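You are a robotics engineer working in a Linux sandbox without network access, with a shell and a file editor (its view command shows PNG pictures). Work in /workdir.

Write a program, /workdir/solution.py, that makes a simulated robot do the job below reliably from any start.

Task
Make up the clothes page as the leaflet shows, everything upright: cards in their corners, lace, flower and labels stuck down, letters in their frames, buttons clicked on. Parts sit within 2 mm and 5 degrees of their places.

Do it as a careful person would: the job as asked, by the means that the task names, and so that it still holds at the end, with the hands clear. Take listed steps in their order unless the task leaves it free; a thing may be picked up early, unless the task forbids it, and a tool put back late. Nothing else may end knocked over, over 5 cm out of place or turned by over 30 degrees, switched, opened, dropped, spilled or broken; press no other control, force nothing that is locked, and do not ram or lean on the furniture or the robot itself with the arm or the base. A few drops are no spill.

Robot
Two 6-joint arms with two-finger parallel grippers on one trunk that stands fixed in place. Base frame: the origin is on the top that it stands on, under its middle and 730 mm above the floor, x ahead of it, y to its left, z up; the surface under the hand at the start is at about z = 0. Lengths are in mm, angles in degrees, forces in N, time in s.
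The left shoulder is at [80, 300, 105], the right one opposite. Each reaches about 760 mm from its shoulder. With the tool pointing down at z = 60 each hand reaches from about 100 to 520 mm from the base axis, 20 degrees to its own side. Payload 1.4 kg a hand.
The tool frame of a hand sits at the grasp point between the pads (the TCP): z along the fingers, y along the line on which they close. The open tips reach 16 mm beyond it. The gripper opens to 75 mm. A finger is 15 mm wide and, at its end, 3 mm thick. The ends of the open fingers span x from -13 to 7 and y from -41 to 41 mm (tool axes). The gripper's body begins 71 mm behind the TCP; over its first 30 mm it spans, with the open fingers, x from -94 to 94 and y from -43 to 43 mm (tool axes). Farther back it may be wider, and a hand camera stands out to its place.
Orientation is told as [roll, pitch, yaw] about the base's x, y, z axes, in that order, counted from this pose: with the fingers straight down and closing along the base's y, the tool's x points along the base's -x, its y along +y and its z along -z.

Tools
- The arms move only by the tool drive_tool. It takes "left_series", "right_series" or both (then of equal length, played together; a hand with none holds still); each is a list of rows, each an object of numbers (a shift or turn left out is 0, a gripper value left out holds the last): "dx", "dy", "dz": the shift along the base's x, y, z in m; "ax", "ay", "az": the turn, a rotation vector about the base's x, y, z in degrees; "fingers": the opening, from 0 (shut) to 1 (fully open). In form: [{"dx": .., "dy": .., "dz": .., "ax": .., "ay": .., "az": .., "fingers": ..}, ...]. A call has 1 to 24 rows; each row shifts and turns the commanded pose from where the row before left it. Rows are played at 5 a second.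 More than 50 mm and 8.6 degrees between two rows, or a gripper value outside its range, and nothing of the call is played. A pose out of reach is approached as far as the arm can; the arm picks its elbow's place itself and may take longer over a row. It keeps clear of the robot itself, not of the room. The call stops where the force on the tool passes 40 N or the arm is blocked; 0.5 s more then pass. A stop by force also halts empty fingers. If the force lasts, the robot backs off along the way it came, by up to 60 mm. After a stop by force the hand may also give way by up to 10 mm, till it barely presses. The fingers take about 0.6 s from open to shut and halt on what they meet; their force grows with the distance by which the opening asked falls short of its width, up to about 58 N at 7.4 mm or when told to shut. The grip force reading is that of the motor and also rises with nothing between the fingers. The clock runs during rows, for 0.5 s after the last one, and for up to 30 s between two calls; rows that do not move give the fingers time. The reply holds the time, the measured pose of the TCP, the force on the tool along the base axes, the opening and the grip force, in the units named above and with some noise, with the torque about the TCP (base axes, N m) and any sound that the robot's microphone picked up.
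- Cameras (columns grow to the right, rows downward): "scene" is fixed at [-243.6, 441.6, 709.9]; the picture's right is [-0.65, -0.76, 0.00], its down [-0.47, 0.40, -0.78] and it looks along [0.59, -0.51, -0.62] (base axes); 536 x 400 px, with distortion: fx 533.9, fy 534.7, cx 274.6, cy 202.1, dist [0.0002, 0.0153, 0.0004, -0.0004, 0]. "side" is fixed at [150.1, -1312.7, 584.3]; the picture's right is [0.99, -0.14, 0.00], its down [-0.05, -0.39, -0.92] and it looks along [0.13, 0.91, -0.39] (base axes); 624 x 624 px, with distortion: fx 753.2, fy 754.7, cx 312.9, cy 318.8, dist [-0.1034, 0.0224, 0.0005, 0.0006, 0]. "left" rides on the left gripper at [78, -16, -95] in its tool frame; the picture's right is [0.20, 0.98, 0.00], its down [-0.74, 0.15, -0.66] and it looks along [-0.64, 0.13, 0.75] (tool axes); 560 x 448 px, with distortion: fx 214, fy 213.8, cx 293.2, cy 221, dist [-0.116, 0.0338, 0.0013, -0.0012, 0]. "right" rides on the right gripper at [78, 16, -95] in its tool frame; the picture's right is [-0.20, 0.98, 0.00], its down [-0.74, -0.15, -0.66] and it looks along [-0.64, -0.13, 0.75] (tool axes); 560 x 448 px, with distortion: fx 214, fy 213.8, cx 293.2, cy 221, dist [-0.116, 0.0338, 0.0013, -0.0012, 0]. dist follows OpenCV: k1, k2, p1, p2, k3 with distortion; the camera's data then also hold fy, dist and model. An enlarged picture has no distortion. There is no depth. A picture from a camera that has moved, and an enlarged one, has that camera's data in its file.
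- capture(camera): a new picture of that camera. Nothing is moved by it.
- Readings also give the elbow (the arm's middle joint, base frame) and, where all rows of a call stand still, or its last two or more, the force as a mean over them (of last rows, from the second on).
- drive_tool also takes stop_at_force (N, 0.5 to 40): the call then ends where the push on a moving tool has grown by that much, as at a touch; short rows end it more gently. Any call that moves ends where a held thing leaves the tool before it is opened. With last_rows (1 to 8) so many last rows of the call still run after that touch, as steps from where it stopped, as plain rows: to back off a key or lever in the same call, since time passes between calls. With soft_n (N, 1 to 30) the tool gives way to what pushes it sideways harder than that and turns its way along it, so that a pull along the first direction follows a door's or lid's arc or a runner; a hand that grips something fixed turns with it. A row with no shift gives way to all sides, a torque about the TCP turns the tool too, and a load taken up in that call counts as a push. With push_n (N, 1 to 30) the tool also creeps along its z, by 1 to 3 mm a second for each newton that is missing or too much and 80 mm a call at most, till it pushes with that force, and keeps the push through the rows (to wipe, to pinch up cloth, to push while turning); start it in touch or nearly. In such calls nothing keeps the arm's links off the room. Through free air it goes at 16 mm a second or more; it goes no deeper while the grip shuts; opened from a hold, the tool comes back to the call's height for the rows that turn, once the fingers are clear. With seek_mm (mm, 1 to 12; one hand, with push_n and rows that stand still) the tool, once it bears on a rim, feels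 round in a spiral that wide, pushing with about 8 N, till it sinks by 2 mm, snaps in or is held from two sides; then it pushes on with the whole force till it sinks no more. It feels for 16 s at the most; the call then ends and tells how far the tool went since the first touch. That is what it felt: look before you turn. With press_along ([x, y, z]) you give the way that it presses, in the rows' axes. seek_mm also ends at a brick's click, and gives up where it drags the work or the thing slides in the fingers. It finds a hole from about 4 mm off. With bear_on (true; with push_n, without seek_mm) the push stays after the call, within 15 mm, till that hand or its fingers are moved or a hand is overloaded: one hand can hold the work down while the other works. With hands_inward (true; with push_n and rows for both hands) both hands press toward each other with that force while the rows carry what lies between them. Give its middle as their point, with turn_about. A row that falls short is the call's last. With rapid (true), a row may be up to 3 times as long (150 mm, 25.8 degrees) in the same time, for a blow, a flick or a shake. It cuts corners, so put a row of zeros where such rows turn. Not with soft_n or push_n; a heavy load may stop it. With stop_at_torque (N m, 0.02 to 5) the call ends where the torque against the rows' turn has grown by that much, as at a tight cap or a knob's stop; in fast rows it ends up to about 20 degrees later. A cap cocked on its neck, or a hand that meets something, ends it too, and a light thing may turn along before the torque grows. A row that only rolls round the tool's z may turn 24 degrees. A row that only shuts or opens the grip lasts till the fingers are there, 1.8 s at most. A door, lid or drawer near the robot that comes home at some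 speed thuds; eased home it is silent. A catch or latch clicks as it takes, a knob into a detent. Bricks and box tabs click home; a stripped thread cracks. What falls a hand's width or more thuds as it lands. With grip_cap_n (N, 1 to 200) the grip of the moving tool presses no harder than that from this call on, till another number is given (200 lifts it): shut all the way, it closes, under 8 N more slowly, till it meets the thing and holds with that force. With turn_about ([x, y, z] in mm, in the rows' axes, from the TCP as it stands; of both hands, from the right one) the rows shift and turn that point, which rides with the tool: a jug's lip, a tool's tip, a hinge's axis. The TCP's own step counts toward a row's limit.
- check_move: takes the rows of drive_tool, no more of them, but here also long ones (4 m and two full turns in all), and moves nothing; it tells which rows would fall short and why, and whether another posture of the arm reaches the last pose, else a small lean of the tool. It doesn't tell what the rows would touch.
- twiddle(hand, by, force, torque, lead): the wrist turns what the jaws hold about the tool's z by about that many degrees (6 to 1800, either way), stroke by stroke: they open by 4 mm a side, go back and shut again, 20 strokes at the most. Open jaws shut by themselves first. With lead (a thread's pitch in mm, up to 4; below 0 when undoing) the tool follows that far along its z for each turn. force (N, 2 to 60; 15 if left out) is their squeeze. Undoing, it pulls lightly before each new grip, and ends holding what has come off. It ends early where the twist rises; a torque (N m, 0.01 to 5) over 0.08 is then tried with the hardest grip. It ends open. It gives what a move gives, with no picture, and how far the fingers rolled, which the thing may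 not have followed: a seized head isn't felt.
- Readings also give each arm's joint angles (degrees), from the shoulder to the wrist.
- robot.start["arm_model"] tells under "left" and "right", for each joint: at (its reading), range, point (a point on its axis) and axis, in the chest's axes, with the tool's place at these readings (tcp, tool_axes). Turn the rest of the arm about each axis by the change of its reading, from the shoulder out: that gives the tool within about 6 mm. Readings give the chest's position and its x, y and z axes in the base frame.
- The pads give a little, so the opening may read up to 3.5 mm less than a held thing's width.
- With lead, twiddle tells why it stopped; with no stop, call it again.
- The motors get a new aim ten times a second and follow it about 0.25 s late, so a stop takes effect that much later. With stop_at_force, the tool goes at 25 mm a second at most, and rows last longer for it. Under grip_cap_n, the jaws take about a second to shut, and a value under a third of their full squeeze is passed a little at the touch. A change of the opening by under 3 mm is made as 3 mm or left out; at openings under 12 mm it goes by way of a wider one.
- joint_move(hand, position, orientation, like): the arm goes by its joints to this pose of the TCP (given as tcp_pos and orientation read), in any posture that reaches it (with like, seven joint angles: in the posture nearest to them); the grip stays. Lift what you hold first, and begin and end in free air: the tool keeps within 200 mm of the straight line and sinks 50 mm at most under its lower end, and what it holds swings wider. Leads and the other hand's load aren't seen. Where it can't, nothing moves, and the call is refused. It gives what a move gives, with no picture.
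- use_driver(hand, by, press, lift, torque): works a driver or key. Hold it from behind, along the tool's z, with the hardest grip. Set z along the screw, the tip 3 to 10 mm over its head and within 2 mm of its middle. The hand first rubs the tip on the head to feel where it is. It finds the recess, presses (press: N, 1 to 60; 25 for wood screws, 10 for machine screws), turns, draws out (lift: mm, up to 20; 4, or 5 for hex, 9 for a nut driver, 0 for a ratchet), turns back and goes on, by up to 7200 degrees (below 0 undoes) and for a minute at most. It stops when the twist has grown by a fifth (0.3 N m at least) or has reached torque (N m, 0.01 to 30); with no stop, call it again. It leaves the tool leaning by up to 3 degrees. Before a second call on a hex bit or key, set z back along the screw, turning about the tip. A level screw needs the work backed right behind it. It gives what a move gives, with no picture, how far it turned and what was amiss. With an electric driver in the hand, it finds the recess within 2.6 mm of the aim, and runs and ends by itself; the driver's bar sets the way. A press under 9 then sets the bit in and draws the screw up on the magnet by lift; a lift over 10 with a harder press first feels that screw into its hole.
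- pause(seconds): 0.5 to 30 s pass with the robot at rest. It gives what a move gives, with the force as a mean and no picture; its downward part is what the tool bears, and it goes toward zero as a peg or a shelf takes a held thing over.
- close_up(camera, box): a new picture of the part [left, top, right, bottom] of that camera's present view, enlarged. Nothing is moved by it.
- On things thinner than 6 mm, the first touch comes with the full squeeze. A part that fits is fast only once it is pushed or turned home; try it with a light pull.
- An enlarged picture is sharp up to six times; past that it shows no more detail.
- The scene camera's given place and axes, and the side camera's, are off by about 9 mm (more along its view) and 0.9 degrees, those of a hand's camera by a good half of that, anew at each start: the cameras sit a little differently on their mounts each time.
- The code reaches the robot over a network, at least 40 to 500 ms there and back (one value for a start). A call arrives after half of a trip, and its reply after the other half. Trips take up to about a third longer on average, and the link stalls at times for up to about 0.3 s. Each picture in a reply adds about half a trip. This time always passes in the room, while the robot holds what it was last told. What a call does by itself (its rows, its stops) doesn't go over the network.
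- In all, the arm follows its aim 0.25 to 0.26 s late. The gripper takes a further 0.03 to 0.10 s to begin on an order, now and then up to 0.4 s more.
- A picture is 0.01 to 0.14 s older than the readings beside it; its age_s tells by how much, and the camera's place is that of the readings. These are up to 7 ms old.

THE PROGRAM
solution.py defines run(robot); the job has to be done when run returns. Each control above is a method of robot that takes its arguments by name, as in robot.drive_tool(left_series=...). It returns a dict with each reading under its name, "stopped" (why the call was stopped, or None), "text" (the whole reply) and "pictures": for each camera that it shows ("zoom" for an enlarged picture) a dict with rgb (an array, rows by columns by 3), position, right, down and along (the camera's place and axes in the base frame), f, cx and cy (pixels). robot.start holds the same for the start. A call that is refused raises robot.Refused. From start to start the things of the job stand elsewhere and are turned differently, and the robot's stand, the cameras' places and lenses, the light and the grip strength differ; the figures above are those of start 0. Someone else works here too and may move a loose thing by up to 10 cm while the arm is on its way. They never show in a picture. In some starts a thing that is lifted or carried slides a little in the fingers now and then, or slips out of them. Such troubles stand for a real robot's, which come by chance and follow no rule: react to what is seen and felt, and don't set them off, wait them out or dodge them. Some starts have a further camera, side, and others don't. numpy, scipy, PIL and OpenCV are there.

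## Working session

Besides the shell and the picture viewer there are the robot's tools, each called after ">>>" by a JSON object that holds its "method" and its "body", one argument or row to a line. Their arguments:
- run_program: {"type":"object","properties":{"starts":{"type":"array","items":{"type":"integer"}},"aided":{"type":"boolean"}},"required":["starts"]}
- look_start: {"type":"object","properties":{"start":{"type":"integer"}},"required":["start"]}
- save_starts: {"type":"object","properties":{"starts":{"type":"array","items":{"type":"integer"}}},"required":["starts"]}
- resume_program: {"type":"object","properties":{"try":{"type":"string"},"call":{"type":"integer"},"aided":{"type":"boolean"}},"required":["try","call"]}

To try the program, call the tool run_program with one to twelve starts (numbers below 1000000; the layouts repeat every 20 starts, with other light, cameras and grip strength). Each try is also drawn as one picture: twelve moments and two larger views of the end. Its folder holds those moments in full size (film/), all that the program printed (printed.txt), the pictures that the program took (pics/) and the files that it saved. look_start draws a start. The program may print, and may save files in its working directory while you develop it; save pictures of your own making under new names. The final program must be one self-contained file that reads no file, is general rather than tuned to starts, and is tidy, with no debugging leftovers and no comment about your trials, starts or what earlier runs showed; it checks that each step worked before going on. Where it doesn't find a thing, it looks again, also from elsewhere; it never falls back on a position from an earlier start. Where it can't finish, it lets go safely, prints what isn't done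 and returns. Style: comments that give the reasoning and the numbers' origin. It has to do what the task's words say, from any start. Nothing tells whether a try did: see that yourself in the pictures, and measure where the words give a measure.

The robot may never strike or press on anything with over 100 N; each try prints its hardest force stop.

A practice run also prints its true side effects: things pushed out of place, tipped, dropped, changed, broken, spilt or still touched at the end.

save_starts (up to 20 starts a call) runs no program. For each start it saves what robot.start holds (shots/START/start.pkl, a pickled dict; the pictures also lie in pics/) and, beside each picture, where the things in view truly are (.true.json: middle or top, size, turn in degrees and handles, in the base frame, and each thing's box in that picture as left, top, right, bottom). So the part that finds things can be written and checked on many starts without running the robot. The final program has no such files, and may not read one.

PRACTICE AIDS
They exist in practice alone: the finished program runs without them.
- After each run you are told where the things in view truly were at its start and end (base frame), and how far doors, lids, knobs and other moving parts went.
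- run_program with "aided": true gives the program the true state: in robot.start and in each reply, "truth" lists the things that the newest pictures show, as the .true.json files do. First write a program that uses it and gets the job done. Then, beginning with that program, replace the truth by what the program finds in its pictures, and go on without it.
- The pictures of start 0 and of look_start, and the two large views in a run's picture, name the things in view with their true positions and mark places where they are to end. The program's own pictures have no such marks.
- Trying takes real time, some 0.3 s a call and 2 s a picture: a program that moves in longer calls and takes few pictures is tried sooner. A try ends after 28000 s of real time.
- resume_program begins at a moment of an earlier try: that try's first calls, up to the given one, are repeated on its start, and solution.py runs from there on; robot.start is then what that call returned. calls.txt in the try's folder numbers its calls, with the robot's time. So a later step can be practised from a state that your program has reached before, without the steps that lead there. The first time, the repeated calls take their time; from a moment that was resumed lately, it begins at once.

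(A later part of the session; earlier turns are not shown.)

```bash
cd /workdir && cat src/00_head.py src/10_geometry.py src/15_kit.py src/17_parts.py
```

```text
"""Makes up the clothes page."""
import copy
import itertools

import cv2
import numpy as np
from numpy.lib.stride_tricks import sliding_window_view
from numpy.linalg import norm
from scipy.ndimage import gaussian_filter1d, maximum_filter1d
from scipy.spatial import cKDTree
from scipy.spatial.transform import Rotation

cv2.setNumThreads(1)
DEGREE = np.pi / 180
UP = np.array([0.0, 0, 1])


# ---------------------------------------------------------------------------------------------
# Rigid motions
# ---------------------------------------------------------------------------------------------

def unit(vectors):
    return vectors / np.maximum(norm(vectors, axis=-1, keepdims=True), 1e-9)


def rot(*vector):
    """Rotation matrix of a rotation vector in degrees."""
    return cv2.Rodrigues(np.radians(np.array(vector, float).ravel()))[0]


def turn_of(matrix):
    """Rotation vector, in degrees, of a rotation matrix or pose."""
    return np.degrees(Rotation.from_matrix(matrix[..., :3, :3]).as_rotvec())


def pose(place=(0, 0, 0), axes=None):
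    out = np.eye(4)
    out[:3, 3] = place
    if axes is not None:
        out[:3, :3] = axes
    return out


def inverse(frame):
    return pose(-frame[:3, 3] @ frame[:3, :3], frame[:3, :3].T)


def apply(frame, points):
    return np.asarray(points, float) @ frame[:3, :3].T + frame[:3, 3]


def moved(frame, step):
    """The frame shifted by step[:3] and turned about its own origin by step[3:] (outer axes)."""
    axes = rot(step[3:]) @ frame[:3, :3] if len(step) > 3 else frame[:3, :3]
    return pose(frame[:3, 3] + np.asarray(step[:3]), axes)


def raised(frame, height):
    return moved(frame, (0, 0, height))


def gap(frame, goal):
    """The step for which moved(frame, step) is the goal."""
    return np.r_[goal[:3, 3] - frame[:3, 3], turn_of(goal[:3, :3] @ frame[:3, :3].T)]


def cross_matrix(v):
    return np.array([[0, -v[2], v[1]], [v[2], 0, -v[0]], [-v[1], v[0], 0.0]])


def firmness(doubts, axes=np.eye(3)):
    """Inverse covariance of a pose that is unsure by so much along and about these axes."""
    both = np.kron(np.eye(2), axes)
    return both @ np.diag(np.array(doubts, float) ** -2) @ both.T


def robust_fit(residuals, start, stiffness, scale, rounds=6, first=None):
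    """Gauss-Newton fit of a pose. Residuals beyond `scale` fade out (Cauchy weights), and
    `stiffness`, an inverse covariance, ties the pose to `start`."""
    step = np.zeros(6) if first is None else gap(start, first)
    for _ in range(rounds):
        now = residuals(moved(start, step))
        slopes = np.array([residuals(moved(start, step + d)) - now for d in 0.01 * np.eye(6)]) / 0.01
        weighted = slopes / (scale ** 2 + now ** 2)
        change = np.linalg.solve(weighted @ slopes.T + stiffness, -weighted @ now - stiffness @ step)
        step += change
        if np.abs(change).max() < 0.01:
            break
    return moved(start, step)


# ---------------------------------------------------------------------------------------------
# The kit. Page frame: origin on the page's middle, X to the reader's right, Y away, Z up.
# Places are those that the leaflet draws; sizes and heights are those of the kit's pieces.
# ---------------------------------------------------------------------------------------------

TABLE, MAT, STAND = -22, -4, 3
MAT_AREA = (-390, -135), (390, 177)
PAGE_AREA = (-101, -101), (101, 101)
STOPS = [((-48, 102), (48, 113)), ((-48, -113), (48, -102)),
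         ((102, -48), (113, 48)), ((-113, -48), (-102, 48))]
STOP_HEIGHT, RIM_HEIGHT, STUD_HEIGHT = 5, 2.5, 4
SLOTS = {"outfit": (-57, 26), "floral": (29, 26), "style": (-57, -54), "brands": (29, -54)}
FRAMES = [(x, 80) for x in range(-75, 76, 25)]
STUDS = [(86, y) for y in (46, 6, -34, -74)]
SIGNS = np.array([(1, 1), (-1, 1), (-1, -1), (1, -1)])


def bar(middle, half):
    return np.subtract(middle, half), np.add(middle, half)


# The legs of the photo corners, and the walls of the letter frames.
RIMS = ([bar(slot + sign * offset, half) for slot in SLOTS.values() for sign in SIGNS
         for offset, half in (((40, 25), (1.3, 7)), ((34.5, 30.5), (7, 1.3)))]
        + [bar(frame + sign * np.array(offset), half) for frame in FRAMES for sign in (1, -1)
           for offset, half in (((11, 0), (1.3, 12)), ((0, 11), (12, 1.3)))])

# The page's polka dots: 23 rows, every other one shifted by half a step.
DOT_PITCH = 8.989
DOTS = np.array([(x, 99.16 - DOT_PITCH * row, 0) for row in range(23)
                 for x in np.arange(-92.39 - DOT_PITCH / 2 * (row % 2), 99, DOT_PITCH)])
DOT_TREE = cKDTree(DOTS)

# Outlines of the letters, in tenths of a millimetre, each with the light side to its right.
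LETTERS = {
    "C": "20,-54 -1,-56 -20,-51 -36,-41 -46,-25 -50,-2 -47,22 -36,41 -20,51 -1,55 24,52 40,43 50,25 31,19 "
         "25,29 19,34 9,37 0,37 -15,32 -24,20 -27,5 -26,-12 -21,-26 -13,-34 -1,-38 14,-37 24,-31 33,-18 "
         "52,-25 48,-34 39,-44 29,-51",
    "L": "42,-53 -37,-53 -37,53 -14,53 -14,-36 42,-36",
    "T": "11,-53 -11,-53 -11,36 -45,36 -45,53 45,53 45,36 11,36",
    "H": "-45,-53 -45,53 -23,53 -23,11 23,11 23,53 45,53 45,-53 23,-53 23,-8 -23,-8 -23,-53",
    "E": "45,-53 -41,-53 -41,53 42,53 42,36 -18,36 -18,9 38,9 38,-8 -18,-8 -18,-36 45,-36",
    "S": "25,-52 4,-55 -20,-53 -34,-47 -44,-35 -47,-25 -25,-22 -22,-30 -18,-34 -6,-38 14,-37 21,-33 24,-27 "
         "24,-20 19,-14 10,-10 -24,-2 -32,3 -38,9 -42,19 -41,34 -36,43 -27,50 -6,55 17,53 32,48 41,37 43,28 "
         "22,25 15,35 3,39 -13,37 -20,29 -19,21 -14,16 29,4 37,-1 43,-8 46,-19 44,-36 37,-45"}
PEARL_RADIUS, PEARL_HEIGHT = 1.75, 6.3     # the bead in the flower's heart, over the flower's middle
OUTLINE, RIDGE, PRINT = range(3)


def circle(count):
    turns = np.arange(count) * 2 * np.pi / count
    return np.c_[np.cos(turns), np.sin(turns)]


def letter_marks(letter):
    """A letter's edges. An edge is a point, the way along the edge and the way across it."""
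    if letter == "O":
        # Two ovals, a hair fuller at the shoulders than at the foot.
        ring = circle(48) @ (1, 1j)
        loops = [ring * (5.51 - 0.05 * ring ** 2 + (0.006 - 0.014j) * ring ** 3 - 0.1 * ring ** 4).real,
                 (ring * (3.49 - 0.33 * ring ** 2 - (0.003 + 0.011j) * ring ** 3 - 0.05 * ring ** 4).real)[::-1]]
    else:
        loops = [np.array([pair.split(",") for pair in LETTERS[letter].split()], float) @ (0.1, 0.1j)]
    marks = []
    for loop in loops:
        corners = np.c_[loop.real, loop.imag, np.full(len(loop), SHAPES["tile"].size[2] / 2)]
        for a, b in zip(np.roll(corners, 1, axis=0), corners):
            count, along = int(norm(b - a) / 1.1) + 1, unit(b - a)
            marks += [(a + (b - a) * (n + 0.5) / count, along, np.cross(along, UP)) for n in range(count)]
    return np.array(marks)


class Shape:
    """An upright box or cylinder with rounded edges, kept as points along those edges."""

    def __init__(self, size, rounding=0.0, is_round=False):
        self.size, self.rounding, self.is_round = np.array(size, float), rounding, is_round
        plan = circle(40) if is_round else SIGNS
        self.corners = np.array([(*xy, z) for xy in plan[::1 + is_round] for z in (1, -1)]) * self.size / 2
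        top = np.c_[plan, np.ones(len(plan))] * (self.size / 2 - rounding)
        bottom = top * (1, 1, -1)
        walls = unit(np.cross(top - np.roll(top, 1, axis=0), UP))
        samples = []
        for k, wall in enumerate(walls):
            for a, b, other in ((top[k - 1], top[k], UP), (bottom[k - 1], bottom[k], -UP),
                                (top[k - 1], bottom[k - 1], walls[k - 1])):
                count = int(norm(b - a) / self.size.max() * 20) + 1
                samples += [(a + (b - a) * (n + 0.5) / count, unit(b - a), wall, other) for n in range(count)]
        self.points, self.along, self.face, self.other_face = np.array(samples).transpose(1, 0, 2)

    def edges(self, eye):
        """The edges that show from `eye`, and whether each is outline or a ridge within it."""
        sight = unit(eye - self.points)
        facing = np.array([(sight * face).sum(axis=1) for face in (self.face, self.other_face)])
        between = self.face + self.other_face
        outline = facing.prod(axis=0) < 0
        shown = outline | ((facing.min(axis=0) > 0.2) & (norm(between, axis=1) < 1.5))
        out = unit(np.cross(self.along, sight))
        out *= np.where((out * between).sum(axis=1) < 0, -1, 1)[:, None]
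        points = self.points + self.rounding * np.where(outline[:, None], out, unit(between))
        return np.stack([points, self.along, out], axis=1)[shown], np.where(outline, OUTLINE, RIDGE)[shown]


SHAPES = {"card": Shape((76, 57, 5)), "lace": Shape((74, 20, 4)), "flower": Shape((26, 26, 16), 3, True),
          "label": Shape((40, 13, 6), 0.5), "tile": Shape((18, 18, 12), 0.8), "button": Shape((16, 16, 10), 0.8, True)}


class Part:
    def __init__(self, name, kind, place, colour, base=None):
        self.name, self.kind, self.shape, self.base = name, kind, SHAPES[kind], base
        self.size = self.shape.size
        self.place = raised(pose(place), self.size[2] / 2)
        self.tint, self.shade = np.array(colour[:2]), colour[2]
        self.is_flat = kind in ("card", "lace", "label")
        self.marks = letter_marks(name[-1]) if kind == "tile" else np.zeros((0, 3, 3))
        self.pose = None
        self.tumbles = kind in ("tile", "button")
        self.on_stand = not self.tumbles
        self.done = False

    def unlettered(self):
        twin = copy.copy(self)
        twin.marks = self.marks[:0]
        return twin

    def corners(self, frame=None):
        return apply(self.pose if frame is None else frame, self.shape.corners)

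    def edges(self, eye):
        """The shape's edges and the print's, in the part's frame; the latter point to the light side."""
        edges, roles = self.shape.edges(eye)
        sight = unit(eye - UP * self.size[2] / 2)
        marks = self.marks
        if self.kind == "flower":
            across = unit(np.cross(sight, (0.6, 0.8, 0)))
            ring = circle(24) @ np.array([across, np.cross(sight, across)])
            marks = np.stack([UP * PEARL_HEIGHT + PEARL_RADIUS * ring, np.cross(ring, sight), -ring], axis=1)
        if sight[2] < 0.2:
            return edges, roles
        return np.concatenate([edges, marks]), np.r_[roles, np.full(len(marks), PRINT)]


def kit():
    """The parts in the leaflet's order. A colour is log red/green, log blue/green and log
    brightness, all against the page's white."""
    colours = {"outfit": (0.35, 0.1, -0.65), "floral": (0.2, -0.05, -0.27),
               "style": (0.12, 0.04, -0.22), "brands": (0.1, -0.17, -0.38)}
    parts = [Part(name + " card", "card", (*slot, 0), colours[name]) for name, slot in SLOTS.items()]
    _, floral, _, brands = parts
    x, y = SLOTS["floral"]
    lace = Part("lace", "lace", (x, y, 5), (0.12, 0.04, -0.25), floral)
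    parts += [lace, Part("flower", "flower", (x - 18, y, 9), (0.22, -0.13, -0.8), lace)]
    x, y = SLOTS["brands"]
    parts += [Part(name + " label", "label", (x - 8, y + up, 5), colour, brands) for name, up, colour in (
        ("grey", 17, (-0.02, 0.05, -0.42)), ("red", 0, (0.72, 0.1, -0.5)), ("black", -17, (0, 0, -1.05)))]
    tints = (0.82, 0.1), (0.42, -0.45), (0.15, -0.7), (-0.33, -0.33), (-0.62, 0.01), (-0.34, 0.36), (0.22, 0.42)
    parts += [Part("letter " + letter, "tile", (*frame, 0), (*tint, -0.5))
              for letter, frame, tint in zip("CLOTHES", FRAMES, tints)]
    return parts + [Part(f"button {n}", "button", (*stud, 0), (0.15, -0.39, -0.5)) for n, stud in enumerate(STUDS, 1)]
```

```bash
cd /workdir && cat src/20_view.py src/25_fit.py src/30_model.py
```

```text
# ---------------------------------------------------------------------------------------------
# Pictures
# ---------------------------------------------------------------------------------------------

BLACK = 5          # added to pixel values, so that grain in the dark does not pass for colour
FEWEST_DOTS = 8


def read_pose(reply, side):
    turn = Rotation.from_euler("xyz", reply[side + "_orientation"], degrees=True)
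    return pose(reply[side + "_tcp_pos"], turn.as_matrix() @ np.diag([-1.0, 1, -1]))


def camera_pose(picture):
    axes = np.c_[picture["right"], picture["down"], picture["along"]]
    return pose(picture["position"], rot(turn_of(axes)))


def blur(image, sigma):
    return cv2.GaussianBlur(image, (0, 0), sigma)


def disc(radius):
    return cv2.getStructuringElement(cv2.MORPH_ELLIPSE, (2 * int(round(radius)) + 1,) * 2)


def sheet(low, high, pitch, height=0.0):
    """A level grid of points, indexed [y, x]."""
    x, y = np.meshgrid(*(np.arange(a, b + pitch / 2, pitch) for a, b in zip(low, high)))
    return np.dstack([x, y, np.full(x.shape, height)])


class View:
    """A picture with its lens and its camera's pose in the page frame."""

    def __init__(self, picture, camera):
        self.rgb = np.ascontiguousarray(picture["rgb"])
        self.size = np.array(self.rgb.shape[1::-1])
        self.focal = np.array([picture["f"], picture.get("fy", picture["f"])], float)
        # The robot counts from the first pixel's corner, OpenCV from its middle.
        self.centre = np.array([picture["cx"], picture["cy"]]) - 0.5
        self.distortion = np.array(picture.get("dist", np.zeros(5)), float)
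        self.camera = camera
        self.clear = np.ones(self.rgb.shape[:2], np.uint8)
        self.white = np.ones(3, np.float32)
        self.relief = None
        self.dots = 0

    def project(self, points, camera=None):
        camera = self.camera if camera is None else camera
        local = (np.asarray(points, float) - camera[:3, 3]) @ camera[:3, :3]
        flat = np.clip(local[..., :2] / np.maximum(local[..., 2:], 1), -8, 8)
        if self.distortion.any():
            k1, k2, p1, p2, k3 = self.distortion
            x, y = flat[..., 0], flat[..., 1]
            r2 = x * x + y * y
            gain = 1 + r2 * (k1 + r2 * (k2 + r2 * k3))
            flat = np.stack([x * gain + 2 * p1 * x * y + p2 * (r2 + 2 * x * x),
                             y * gain + p1 * (r2 + 2 * y * y) + 2 * p2 * x * y], -1)
        return np.clip(flat * self.focal + self.centre, -9999, 9999)

    def rays(self, pixels):
        """Directions in the page frame in which these pixels look."""
        flat = (np.asarray(pixels, float).reshape(-1, 1, 2) - self.centre) / self.focal
        flat = cv2.undistortPointsIter(flat, np.eye(3), self.distortion, None, None, (3, 40, 1e-9))
        return np.c_[flat[:, 0], np.ones(len(flat))] @ self.camera[:3, :3].T

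    def on_level(self, pixels, height):
        rays = self.rays(pixels)
        return self.camera[:3, 3] + rays * (height - self.camera[2, 3]) / np.minimum(rays[:, 2:], -0.01)

    @staticmethod
    def at(image, pixels):
        grid = np.float32(pixels).reshape(-1, pixels.shape[-2], 2)
        values = cv2.remap(image, grid, None, cv2.INTER_LINEAR)
        return values.reshape(pixels.shape[:-1] + image.shape[2:])

    def colours(self, pixels):
        """Log colours against the page's white, in which a shadow only adds a constant; and
        whether each pixel shows the room rather than the gripper."""
        values = np.log((self.at(self.rgb, pixels).astype(np.float32) + BLACK) / self.white)
        return values, self.at(self.clear, pixels) > 0

    def sample(self, points):
        return self.colours(self.project(points))

    def reaches(self, points):
        """Whether the camera sees these points past the low things that stand before them."""
        path = points + np.array([2.5, 4, 7, 11, 16, 22])[:, None, None] * unit(self.camera[:3, 3] - points)
        return (under(self.relief, path) < path[..., 2] + 0.3).all(axis=0)

    def facing(self, frame):
        """Cosine of the angle between a frame's z and the way to the camera."""
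        return unit(apply(inverse(frame), self.camera[:3, 3]))[2]


# ---------------------------------------------------------------------------------------------
# The page's polka dots tell where a camera is
# ---------------------------------------------------------------------------------------------

def find_dots(view, reach):
    """Pixels of all that looks like a dot within `reach` of the page's supposed middle."""
    pitch = 0.4
    grid = sheet((-reach, -reach), (reach, reach), pitch)
    colours, seen = view.sample(grid)
    # Pink ink takes away green and blue, by about a fifth; anything darker is an edge.
    ink = 0.6 * colours[..., 1] + 0.4 * colours[..., 2]
    score = blur(ink, 1.5 / pitch) - blur(ink, 0.7 / pitch)
    smooth, around = blur(ink, 0.5 / pitch), disc(3 / pitch)
    good = ((cv2.dilate(smooth, around) - cv2.erode(smooth, around) < 0.36)
            & (cv2.erode(np.uint8(seen), around, borderValue=0) > 0)
            & (score > 0.025) & (score == cv2.dilate(score, around)))
    y, x = np.nonzero(good)
    points = grid[y, x]
    for axis, (dy, dx) in enumerate(((0, 1), (1, 0))):
        before, here, after = score[y - dy, x - dx], score[y, x], score[y + dy, x + dx]
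        points[:, axis] += pitch * (before - after) / (2 * (before - 2 * here + after) - 1e-9)
    return view.project(points)


def fit_dots(view, pixels, stiffness):
    """Corrects a camera pose that is within 4 mm or so; gives the number of dots that agree."""
    if len(pixels) < FEWEST_DOTS:
        return 0
    guess = view.camera
    seen = view.on_level(pixels, 0)
    offsets = DOTS[DOT_TREE.query(seen)[1]] - seen
    votes = (norm(offsets[:, None] - offsets, axis=2) < 0.7).sum(axis=1)
    view.camera = moved(guess, offsets[votes.argmax()])
    for limit in (1.5, 0.7):
        distance, nearest = DOT_TREE.query(view.on_level(pixels, 0))
        dots, spots = DOTS[nearest[distance < limit]], pixels[distance < limit]
        view.camera = robust_fit(lambda camera: (view.project(dots, camera) - spots).ravel(),
                                 guess, stiffness, 0.3, rounds=10)
    agreeing = int((DOT_TREE.query(view.on_level(pixels, 0))[0] < 0.25).sum())
    if agreeing < FEWEST_DOTS:
        view.camera = guess
        return 0
    return agreeing


def find_page(view):
    """Finds the camera's pose from a guess that may be off by 10 degrees and 150 mm."""
    pixels = find_dots(view, 240)
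    if len(pixels) < 60:
        return False
    # The steps between neighbouring dots fix the camera's turn and height.
    steps = DOT_PITCH * np.array([(1, 0), (-1, 0), (0.5, 1), (-0.5, 1), (0.5, -1), (-0.5, -1)])
    for limit in (3, 2, 1):
        seen = view.on_level(pixels, 0)[:, :2]
        pairs = cKDTree(seen).query_pairs(1.4 * DOT_PITCH, output_type="ndarray")
        miss = norm((seen[pairs[:, 1]] - seen[pairs[:, 0]])[:, None] - steps, axis=2)
        close = miss.min(axis=1, initial=9) < limit
        if close.sum() < 60:
            return False
        pairs, wanted = pairs[close], steps[miss.argmin(axis=1)[close]]

        def residuals(camera):
            view.camera = camera
            spots = view.on_level(pixels, 0)[:, :2]
            return (spots[pairs[:, 1]] - spots[pairs[:, 0]] - wanted).ravel()
        view.camera = robust_fit(residuals, view.camera, 1e-3 * np.eye(6), 0.3)

    # The dark corners and frames tell which dot is which.
    drawing = np.zeros((211, 211), np.float32)
    for low, high in RIMS:
        cv2.rectangle(drawing, np.int32(np.round(low) + 105), np.int32(np.round(high) + 105), -1, -1)
    colours, seen = view.sample(sheet((-270, -210), (270, 210), 1, RIM_HEIGHT / 2))
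    edges = np.clip(blur(colours[..., 1], 1.2) - blur(colours[..., 1], 4), -0.4, 0.4)
    edges *= cv2.erode(np.uint8(seen), disc(7))
    match = cv2.matchTemplate(edges, blur(drawing, 1.2) - blur(drawing, 4), cv2.TM_CCORR)
    x, y = cv2.minMaxLoc(match)[3]
    view.camera = moved(view.camera, (165 - x, 105 - y, 0))
    lattice = pixels[np.unique(pairs)]
    return fit_dots(view, lattice, 1e-3 * np.eye(6)) > 0.7 * len(lattice)


# ---------------------------------------------------------------------------------------------
# Fitting a part's shape to a picture
# ---------------------------------------------------------------------------------------------

def tint_of(colours):
    """Red and blue against green: the part of a colour that shade leaves alone."""
    return colours[..., [0, 2]] - colours[..., 1:2]


def tint_gap(colours, tint):
    """Distance from a tint, which gloss and deep shade may thin down to two thirds."""
    tints = tint_of(colours)
    strength = np.clip(tints @ tint / max(tint @ tint, 1e-6), 0.65, 1.25)
    return norm(tints - strength[..., None] * tint, axis=-1)


def likeness(colours, tint):
    return np.exp(-0.5 * (tint_gap(colours, tint) / (0.025 + 0.08 * norm(tint))) ** 2)


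def contrasts(colours):
    """Channels in which to look for edges; tint counts double, since shadows have none."""
    return np.concatenate([colours.mean(axis=-1, keepdims=True), 2 * tint_of(colours)], axis=-1)


def search_shape(view, part, frames, reach):
    """Slides each of these poses, which share a line of sight, up to `reach` across that line.
    Gives (score, slid pose) for all, best first: edges must meet edges that run the same way."""
    eye = view.camera[:3, 3]
    sight = frames[0][:3, 3] - eye
    across = unit(np.cross(view.camera[:3, 1], sight))
    screen = pose(eye, np.c_[across, np.cross(unit(sight), across), unit(sight)])
    distance, pitch = norm(sight), min(1.0, part.size.max() / 30)
    slide = int(reach / pitch)
    half = slide + int(0.7 * norm(part.size) / pitch) + 4
    colours, seen = view.sample(apply(screen, sheet([-half * pitch] * 2, [half * pitch] * 2, pitch, distance)))
    seen = cv2.erode(np.uint8(seen), disc(1)) > 0
    down, right = np.gradient(blur(contrasts(colours), 1.0), axis=(0, 1))
    ways = np.arange(12) * np.pi / 12
    steep = np.array([norm(right * np.cos(way) + down * np.sin(way), axis=2) for way in ways], np.float32)
    steep = np.maximum(steep - 1.5 * np.roll(steep, 6, axis=0), 0)
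    window = (2 * slide + 1,) * 2
    edginess = sliding_window_view(np.where(seen, steep / (steep + 0.04), 0.2), window, axis=(1, 2))
    smooth = blur(colours, 1.0)
    own = 1 - likeness(smooth, MAT_TINT) if part.is_flat else likeness(smooth, part.tint)
    own = sliding_window_view(np.float32(np.where(seen, own, 0.3)), window)

    results = []
    for frame in frames:
        edges, roles = part.edges(apply(inverse(frame), eye))
        points, along, out = edges.transpose(1, 0, 2)
        local = apply(inverse(screen) @ frame, [points, points + along, points - 1.3 * out, points + 1.3 * out])
        on, ahead, inside, outside = local[..., :2] / local[..., 2:] * distance / pitch + half - slide + 0.5
        way = np.int32(np.round(np.arctan2(*(ahead - on).T[::-1]) * 12 / np.pi) + 6) % 12
        on, inside, outside = np.int32(np.clip([on, inside, outside], 0, 2 * (half - slide)))[..., ::-1]
        score = edginess[way, *on.T].mean(axis=0)
        if not (part.is_flat and len(part.marks)):
            score = (score + (own[*inside[roles == OUTLINE].T] - own[*outside[roles == OUTLINE].T]).mean(axis=0)) / 2
        _, best, _, shift = cv2.minMaxLoc(score)
        scale = pitch * norm(frame[:3, 3] - eye) / distance
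        results.append((best, moved(frame, screen[:3, :2] @ np.subtract(shift, slide) * scale)))
    return sorted(results, key=lambda result: -result[0])


def measure_edges(view, frame, edges, signed, reach):
    """How far across each of these edges the picture has one, how clear that is (0 for none),
    and whether the place can be seen at all. Signed edges must go from dark to light."""
    points, along, out = edges.transpose(1, 0, 2)
    offsets = np.arange(-reach - 0.6, reach + 0.61, 0.1)
    lines = points[:, None] + offsets[:, None] * out[:, None]
    colours, seen = view.sample(apply(frame, [lines + shift * along[:, None] for shift in (-0.3, 0, 0.3)]))
    slopes = gaussian_filter1d(contrasts(colours.mean(axis=0)), 1.8, axis=1, order=1)
    # A blurred edge lies where the brightness itself is steepest, not its logarithm.
    light = gaussian_filter1d(np.exp(colours.mean(axis=(0, 3))), 1.8, axis=1)
    steep = norm(slopes, axis=2) * light / light.mean(axis=1, keepdims=True)
    steep *= (slopes[..., 0] > 0) | ~np.reshape(signed, (-1, 1))
    index = 6 + (steep * np.exp(-0.5 * (offsets / reach) ** 2))[:, 6:-6].argmax(axis=1)
    rows = np.arange(len(points))
    for _ in range(2):
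        index += steep[rows[:, None], index[:, None] + (-1, 0, 1)].argmax(axis=1) - 1
    before, peak, after = (steep[rows, index + k] for k in (-1, 0, 1))
    found = offsets[index] + 0.05 * (before - after) / np.minimum(before - 2 * peak + after, -1e-9)
    shown = seen[1, rows, index] & view.reaches(apply(frame, points))
    good = shown & (peak >= np.maximum(before, after)) & (peak > 0.008)
    return np.where(good, found, 0), good * peak / (peak + 0.01), shown


def fit_shape(view, part, frame, stiffness, anchor=None):
    """Draws a pose that is within a millimetre or so onto the picture's edges. Gives it with
    the share of its edges that the picture has. `stiffness` ties it to `anchor`."""
    anchor = frame if anchor is None else anchor
    for reach in (1.5, 0.9, 0.6):
        edges, roles = part.edges(apply(inverse(frame), view.camera[:3, 3]))
        # A rounded ridge has no sharp place, and neither has the outline of petals.
        used = roles == PRINT if part.kind == "flower" else (roles != RIDGE) | (part.shape.rounding == 0)
        if not used.any():
            return frame, 0.0
        found, clarity, shown = measure_edges(view, frame, edges[used], roles[used] == PRINT, reach)
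        good = clarity > 0
        if good.sum() < 8:
            return frame, 0.0
        points, along, out = edges[used][good].transpose(1, 0, 2)
        targets = apply(frame, points + found[good, None] * out)
        normals = unit(np.cross(targets - view.camera[:3, 3], along @ frame[:3, :3].T))

        def residuals(trial):
            return ((apply(trial, points) - targets) * normals).sum(axis=1) * clarity[good]
        # Neighbouring points err alike: together they are worth about a dozen.
        frame = robust_fit(residuals, anchor, stiffness * good.sum() / 12, reach / 4, rounds=8, first=frame)
    return frame, (np.abs(residuals(frame)) < 0.3 * clarity[good]).sum() / max(shown.sum(), 0.4 * len(shown))


def learn_print(view, part):
    """Notes the clearest edges of a flat part's print; they tell it from whatever lies behind."""
    pitch, inside = 0.15, part.size[:2] / 2 - 1.2
    grid = sheet(-inside, inside, pitch, part.size[2] / 2)
    colours, seen = view.sample(apply(part.pose, grid))
    light = blur(np.exp(colours.mean(axis=2)), 0.25 / pitch)
    slopes = np.dstack([*np.gradient(light, pitch)[::-1], np.zeros_like(light)])
    steep = norm(slopes, axis=2) * cv2.erode(np.uint8(seen), disc(0.5 / pitch), borderValue=0)
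    peaks = (steep == cv2.dilate(steep, disc(np.sqrt(inside.prod()) / 20 / pitch))) & (steep > 0.15 * light)
    across = unit(slopes[peaks])
    marks = np.stack([grid[peaks], np.cross(across, UP), across], axis=1)
    part.marks = marks[np.argsort(-steep[peaks])[:200]]


def read_letter(view, part, frame):
    """Of the eight ways in which a tile fills this outline, the one whose letter the picture
    shows; None if it shows none."""
    points, _, across = part.marks[..., :2].transpose(1, 0, 2)
    # What a slightly wrong pose or a blurred, fatter stroke would do to the edges.
    allowed = np.c_[across, across * points[:, :1], across * points[:, 1:], np.ones(len(points))]
    best, least = None, 0.2
    for flip, turn in itertools.product((0, 180), (0, 90, 180, 270)):
        trial = frame @ pose(axes=rot(flip, 0, 0) @ rot(0, 0, turn))
        if view.facing(trial) > 0.2:
            found, clarity, shown = measure_edges(view, trial, part.marks, True, 1.2)
            good = clarity > 0.6
            if good.mean() > 0.6:
                found -= allowed @ np.linalg.lstsq(np.vstack([allowed[good], np.diag([0, 0, 20, 20, 20, 20, 1])]),
                                                   np.r_[found[good], np.zeros(7)], rcond=None)[0]
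                misfit = np.sqrt(np.mean(np.where(good, np.minimum(abs(found), 0.4), 0.4)[shown] ** 2))
                if misfit < least:
                    best, least = trial, misfit
    return best


# ---------------------------------------------------------------------------------------------
# Where the hand truly is
# ---------------------------------------------------------------------------------------------

JOINTS = [0, 1, 3, 4, 5, 6]    # the third of the seven readings is a filler
TIP_BEYOND_TCP = 16
STRAIGHT_ELBOW = 30            # nearer to straight, the elbow has little leverage left
# Where the search for the page begins: in the middle of the space that both hands reach.
BASE_GUESS = pose((-45, -330, -22), rot(0, 0, 90))


class ArmModel:
    """Maps motor angles to the true pose of the hand camera in the page frame.

    The readings are off by degrees, so the arm's stand, the joints' zeros, the wrist's sag and
    the camera's mount are fitted to the poses that the page's dots give."""

    # How far the 6 stand, 6 zero, 2 sag and 6 mount figures may be off (mm, degrees).
    DOUBT = np.array([150, 60, 15, 1, 1, 5] + [3] * 6 + [0.3] * 2 + [5] * 3 + [0.6] * 3, float)
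    # Play between motor and link, which no reading shows (degrees).
    PLAY = np.array([0.13, 0.04, 0.04, 0.06, 0.12, 0.08])

    def __init__(self, start, side):
        told = start["arm_model"][side]
        chest = pose(start["chest position"], np.array(start["chest axes"]).T)
        self.at = np.array(told["at"])[JOINTS]
        self.low, self.high = np.array(told["range"])[JOINTS].T
        self.points = apply(chest, np.array(told["point"])[JOINTS])
        axes = np.array(told["axis"])[JOINTS] @ chest[:3, :3].T
        self.axes = axes / norm(axes, axis=1)[:, None]
        self.tool = chest @ pose(told["tcp"], rot(turn_of(np.array(told["tool_axes"]).T)))
        self.mount = inverse(read_pose(start, side)) @ camera_pose(start["pictures"][side])
        self.fingertips = inverse(self.mount) @ pose((0, 0, TIP_BEYOND_TCP))
        self.errors = np.zeros(len(self.DOUBT))
        self.doubt = np.diag(self.DOUBT ** 2)
        self.sightings = []

    def chain(self, angles):
        """Tool pose, and a point on and the direction of each joint axis, in the base frame."""
        axes, shift, points, directions = np.eye(3), np.zeros(3), [], []
        for point, axis, angle in zip(self.points, self.axes, angles - self.at):
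            points.append(axes @ point + shift)
            directions.append(axes @ axis)
            axes = axes @ cv2.Rodrigues(axis * (angle * DEGREE))[0]
            shift = points[-1] - axes @ point
        return pose(shift, axes) @ self.tool, np.array(points), np.array(directions)

    @staticmethod
    def jacobian(place, points, directions):
        """Step of a frame at `place` per degree of each joint."""
        arm = place - points
        sweep = (directions[:, [1, 2, 0]] * arm[:, [2, 0, 1]]
                 - directions[:, [2, 0, 1]] * arm[:, [1, 2, 0]])
        return np.vstack([sweep.T * DEGREE, directions.T])

    def told(self, angles):
        """The TCP as the robot itself reckons it, and its Jacobian."""
        tool, points, directions = self.chain(angles)
        return tool, self.jacobian(tool[:3, 3], points, directions)

    def camera(self, angles):
        """True camera pose, and its slopes by the fitted figures."""
        _, points, directions = self.chain(angles)
        # The hand's weight hangs about 1.6 times as far out from the wrist as the roll joint.
        levers = self.jacobian(points[3] + 1.6 * (points[5] - points[3]), points, directions)[2, 3:5]
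        true = angles + self.errors[6:12]
        true[3:5] += self.errors[12:14] * levers
        tool, points, directions = self.chain(true)
        stand = self.stand()
        camera = stand @ tool @ self.mount @ moved(np.eye(4), self.errors[14:])
        joints = self.jacobian(camera[:3, 3], apply(stand, points), directions @ stand[:3, :3].T)
        by_stand = np.eye(6)
        by_stand[:3, 3:] = -cross_matrix(camera[:3, 3] - stand[:3, 3]) * DEGREE
        by_mount = np.kron(np.eye(2), camera[:3, :3])
        return camera, np.hstack([by_stand, joints, joints[:, 3:5] * levers, by_mount])

    def stand(self):
        return moved(BASE_GUESS, self.errors[:6])

    def hand(self, angles):
        """True hand frame (tool axes, origin between the fingertips), and its Jacobian."""
        camera, slopes = self.camera(angles)
        hand = camera @ self.fingertips
        joints = slopes[:, 6:12].copy()
        joints[:3] -= cross_matrix(hand[:3, 3] - camera[:3, 3]) @ joints[3:] * DEGREE
        return hand, joints

    def scatter(self, slopes):
        """Covariance of one camera pose: the joints' play, and what the model leaves out."""
        play = slopes[:, 6:12] * self.PLAY
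        return play @ play.T + np.diag([0.25] * 3 + [0.05] * 3) ** 2

    def learn(self, angles, camera):
        """Adds one true camera pose and refits the errors to all of them."""
        self.sightings.append((angles, camera))
        for _ in range(3 if len(self.sightings) < 6 else 1):
            known, pull = np.diag(self.DOUBT ** -2), -self.errors / self.DOUBT ** 2
            for seen_at, seen in self.sightings:
                guess, slopes = self.camera(seen_at)
                miss, weight = gap(guess, seen), np.linalg.inv(self.scatter(slopes))
                if len(self.sightings) > 6:
                    weight = weight / max(1, miss @ weight @ miss / 20)
                known += slopes.T @ weight @ slopes
                pull += slopes.T @ weight @ miss
            self.doubt = np.linalg.inv(known)
            self.errors = self.errors + self.doubt @ pull

    @staticmethod
    def solve(forward, goal, angles):
        """Damped Newton inverse of `forward`; None if the goal is beyond the arm's length."""
        weights = np.array([1, 1, 1, 3.5, 3.5, 3.5])
        for _ in range(25):
            now, slopes = forward(angles)
            miss, slopes = gap(now, goal) * weights, slopes * weights[:, None]
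            if norm(miss) < 0.01:
                return angles
            change = slopes.T @ np.linalg.solve(slopes @ slopes.T + 0.002 * np.eye(6), miss)
            angles = angles + change * min(1, 30 / np.abs(change).max())
        return None

    def postures(self, hands):
        """Motor angles for many true hand poses at once, in closed form.

        Shoulder, elbow and wrist pitch turn in one upright plane, and the last two axes meet
        in a point of that plane."""
        shoulder_at = np.array([0, 0, 90, 90, 90, 0.0])
        tool, points, directions = self.chain(shoulder_at)
        wrist = np.r_[points[5, :2], points[4, 2]]
        hand_in_tool = self.mount @ moved(np.eye(4), self.errors[14:]) @ self.fingertips
        tools = inverse(self.stand()) @ np.reshape(hands, (-1, 4, 4)) @ inverse(hand_in_tool)
        centre = tools[:, :3, :3] @ apply(inverse(tool), wrist) + tools[:, :3, 3] - points[0]
        swing = np.arctan2(centre[:, 1], centre[:, 0])
        in_plane = Rotation.from_rotvec(-swing[:, None] * UP).as_matrix() @ tools[:, :3, :3]
        pitch, lean, roll = Rotation.from_matrix(in_plane @ tool[:3, :3].T).as_euler("YXZ").T

        # In the plane, a link is a complex number (up + i * out) that a joint turns.
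        upper, fore, last, first = ((b - a) @ (1j, 0, 1) for a, b in (
            points[1:3], points[2:4], (points[3], wrist), points[0:2]))
        span = centre[:, 2] + 1j * norm(centre[:, :2], axis=1) - first - last * np.exp(1j * pitch)
        cosine = (abs(span) ** 2 - abs(upper) ** 2 - abs(fore) ** 2) / (2 * abs(upper * fore))
        elbow = np.arccos(np.clip(cosine, -1, 1)) - np.angle(fore / upper)
        shoulder = np.angle(span / (upper + fore * np.exp(1j * elbow)))
        turns = np.degrees(np.c_[swing, shoulder, elbow, pitch - shoulder - elbow, lean, roll])
        senses = np.sign(directions[range(6), [2, 1, 1, 1, 0, 2]])
        return shoulder_at + turns * senses - self.errors[6:12]

    def spare(self, hands):
        """Degrees left to the nearest joint limit; the stretched elbow counts as one."""
        angles = self.postures(hands)
        low = np.maximum(self.low, [-110, -88, STRAIGHT_ELBOW, -88, 2, -118])
        return np.minimum(angles - low, self.high - angles).min(axis=1)
```

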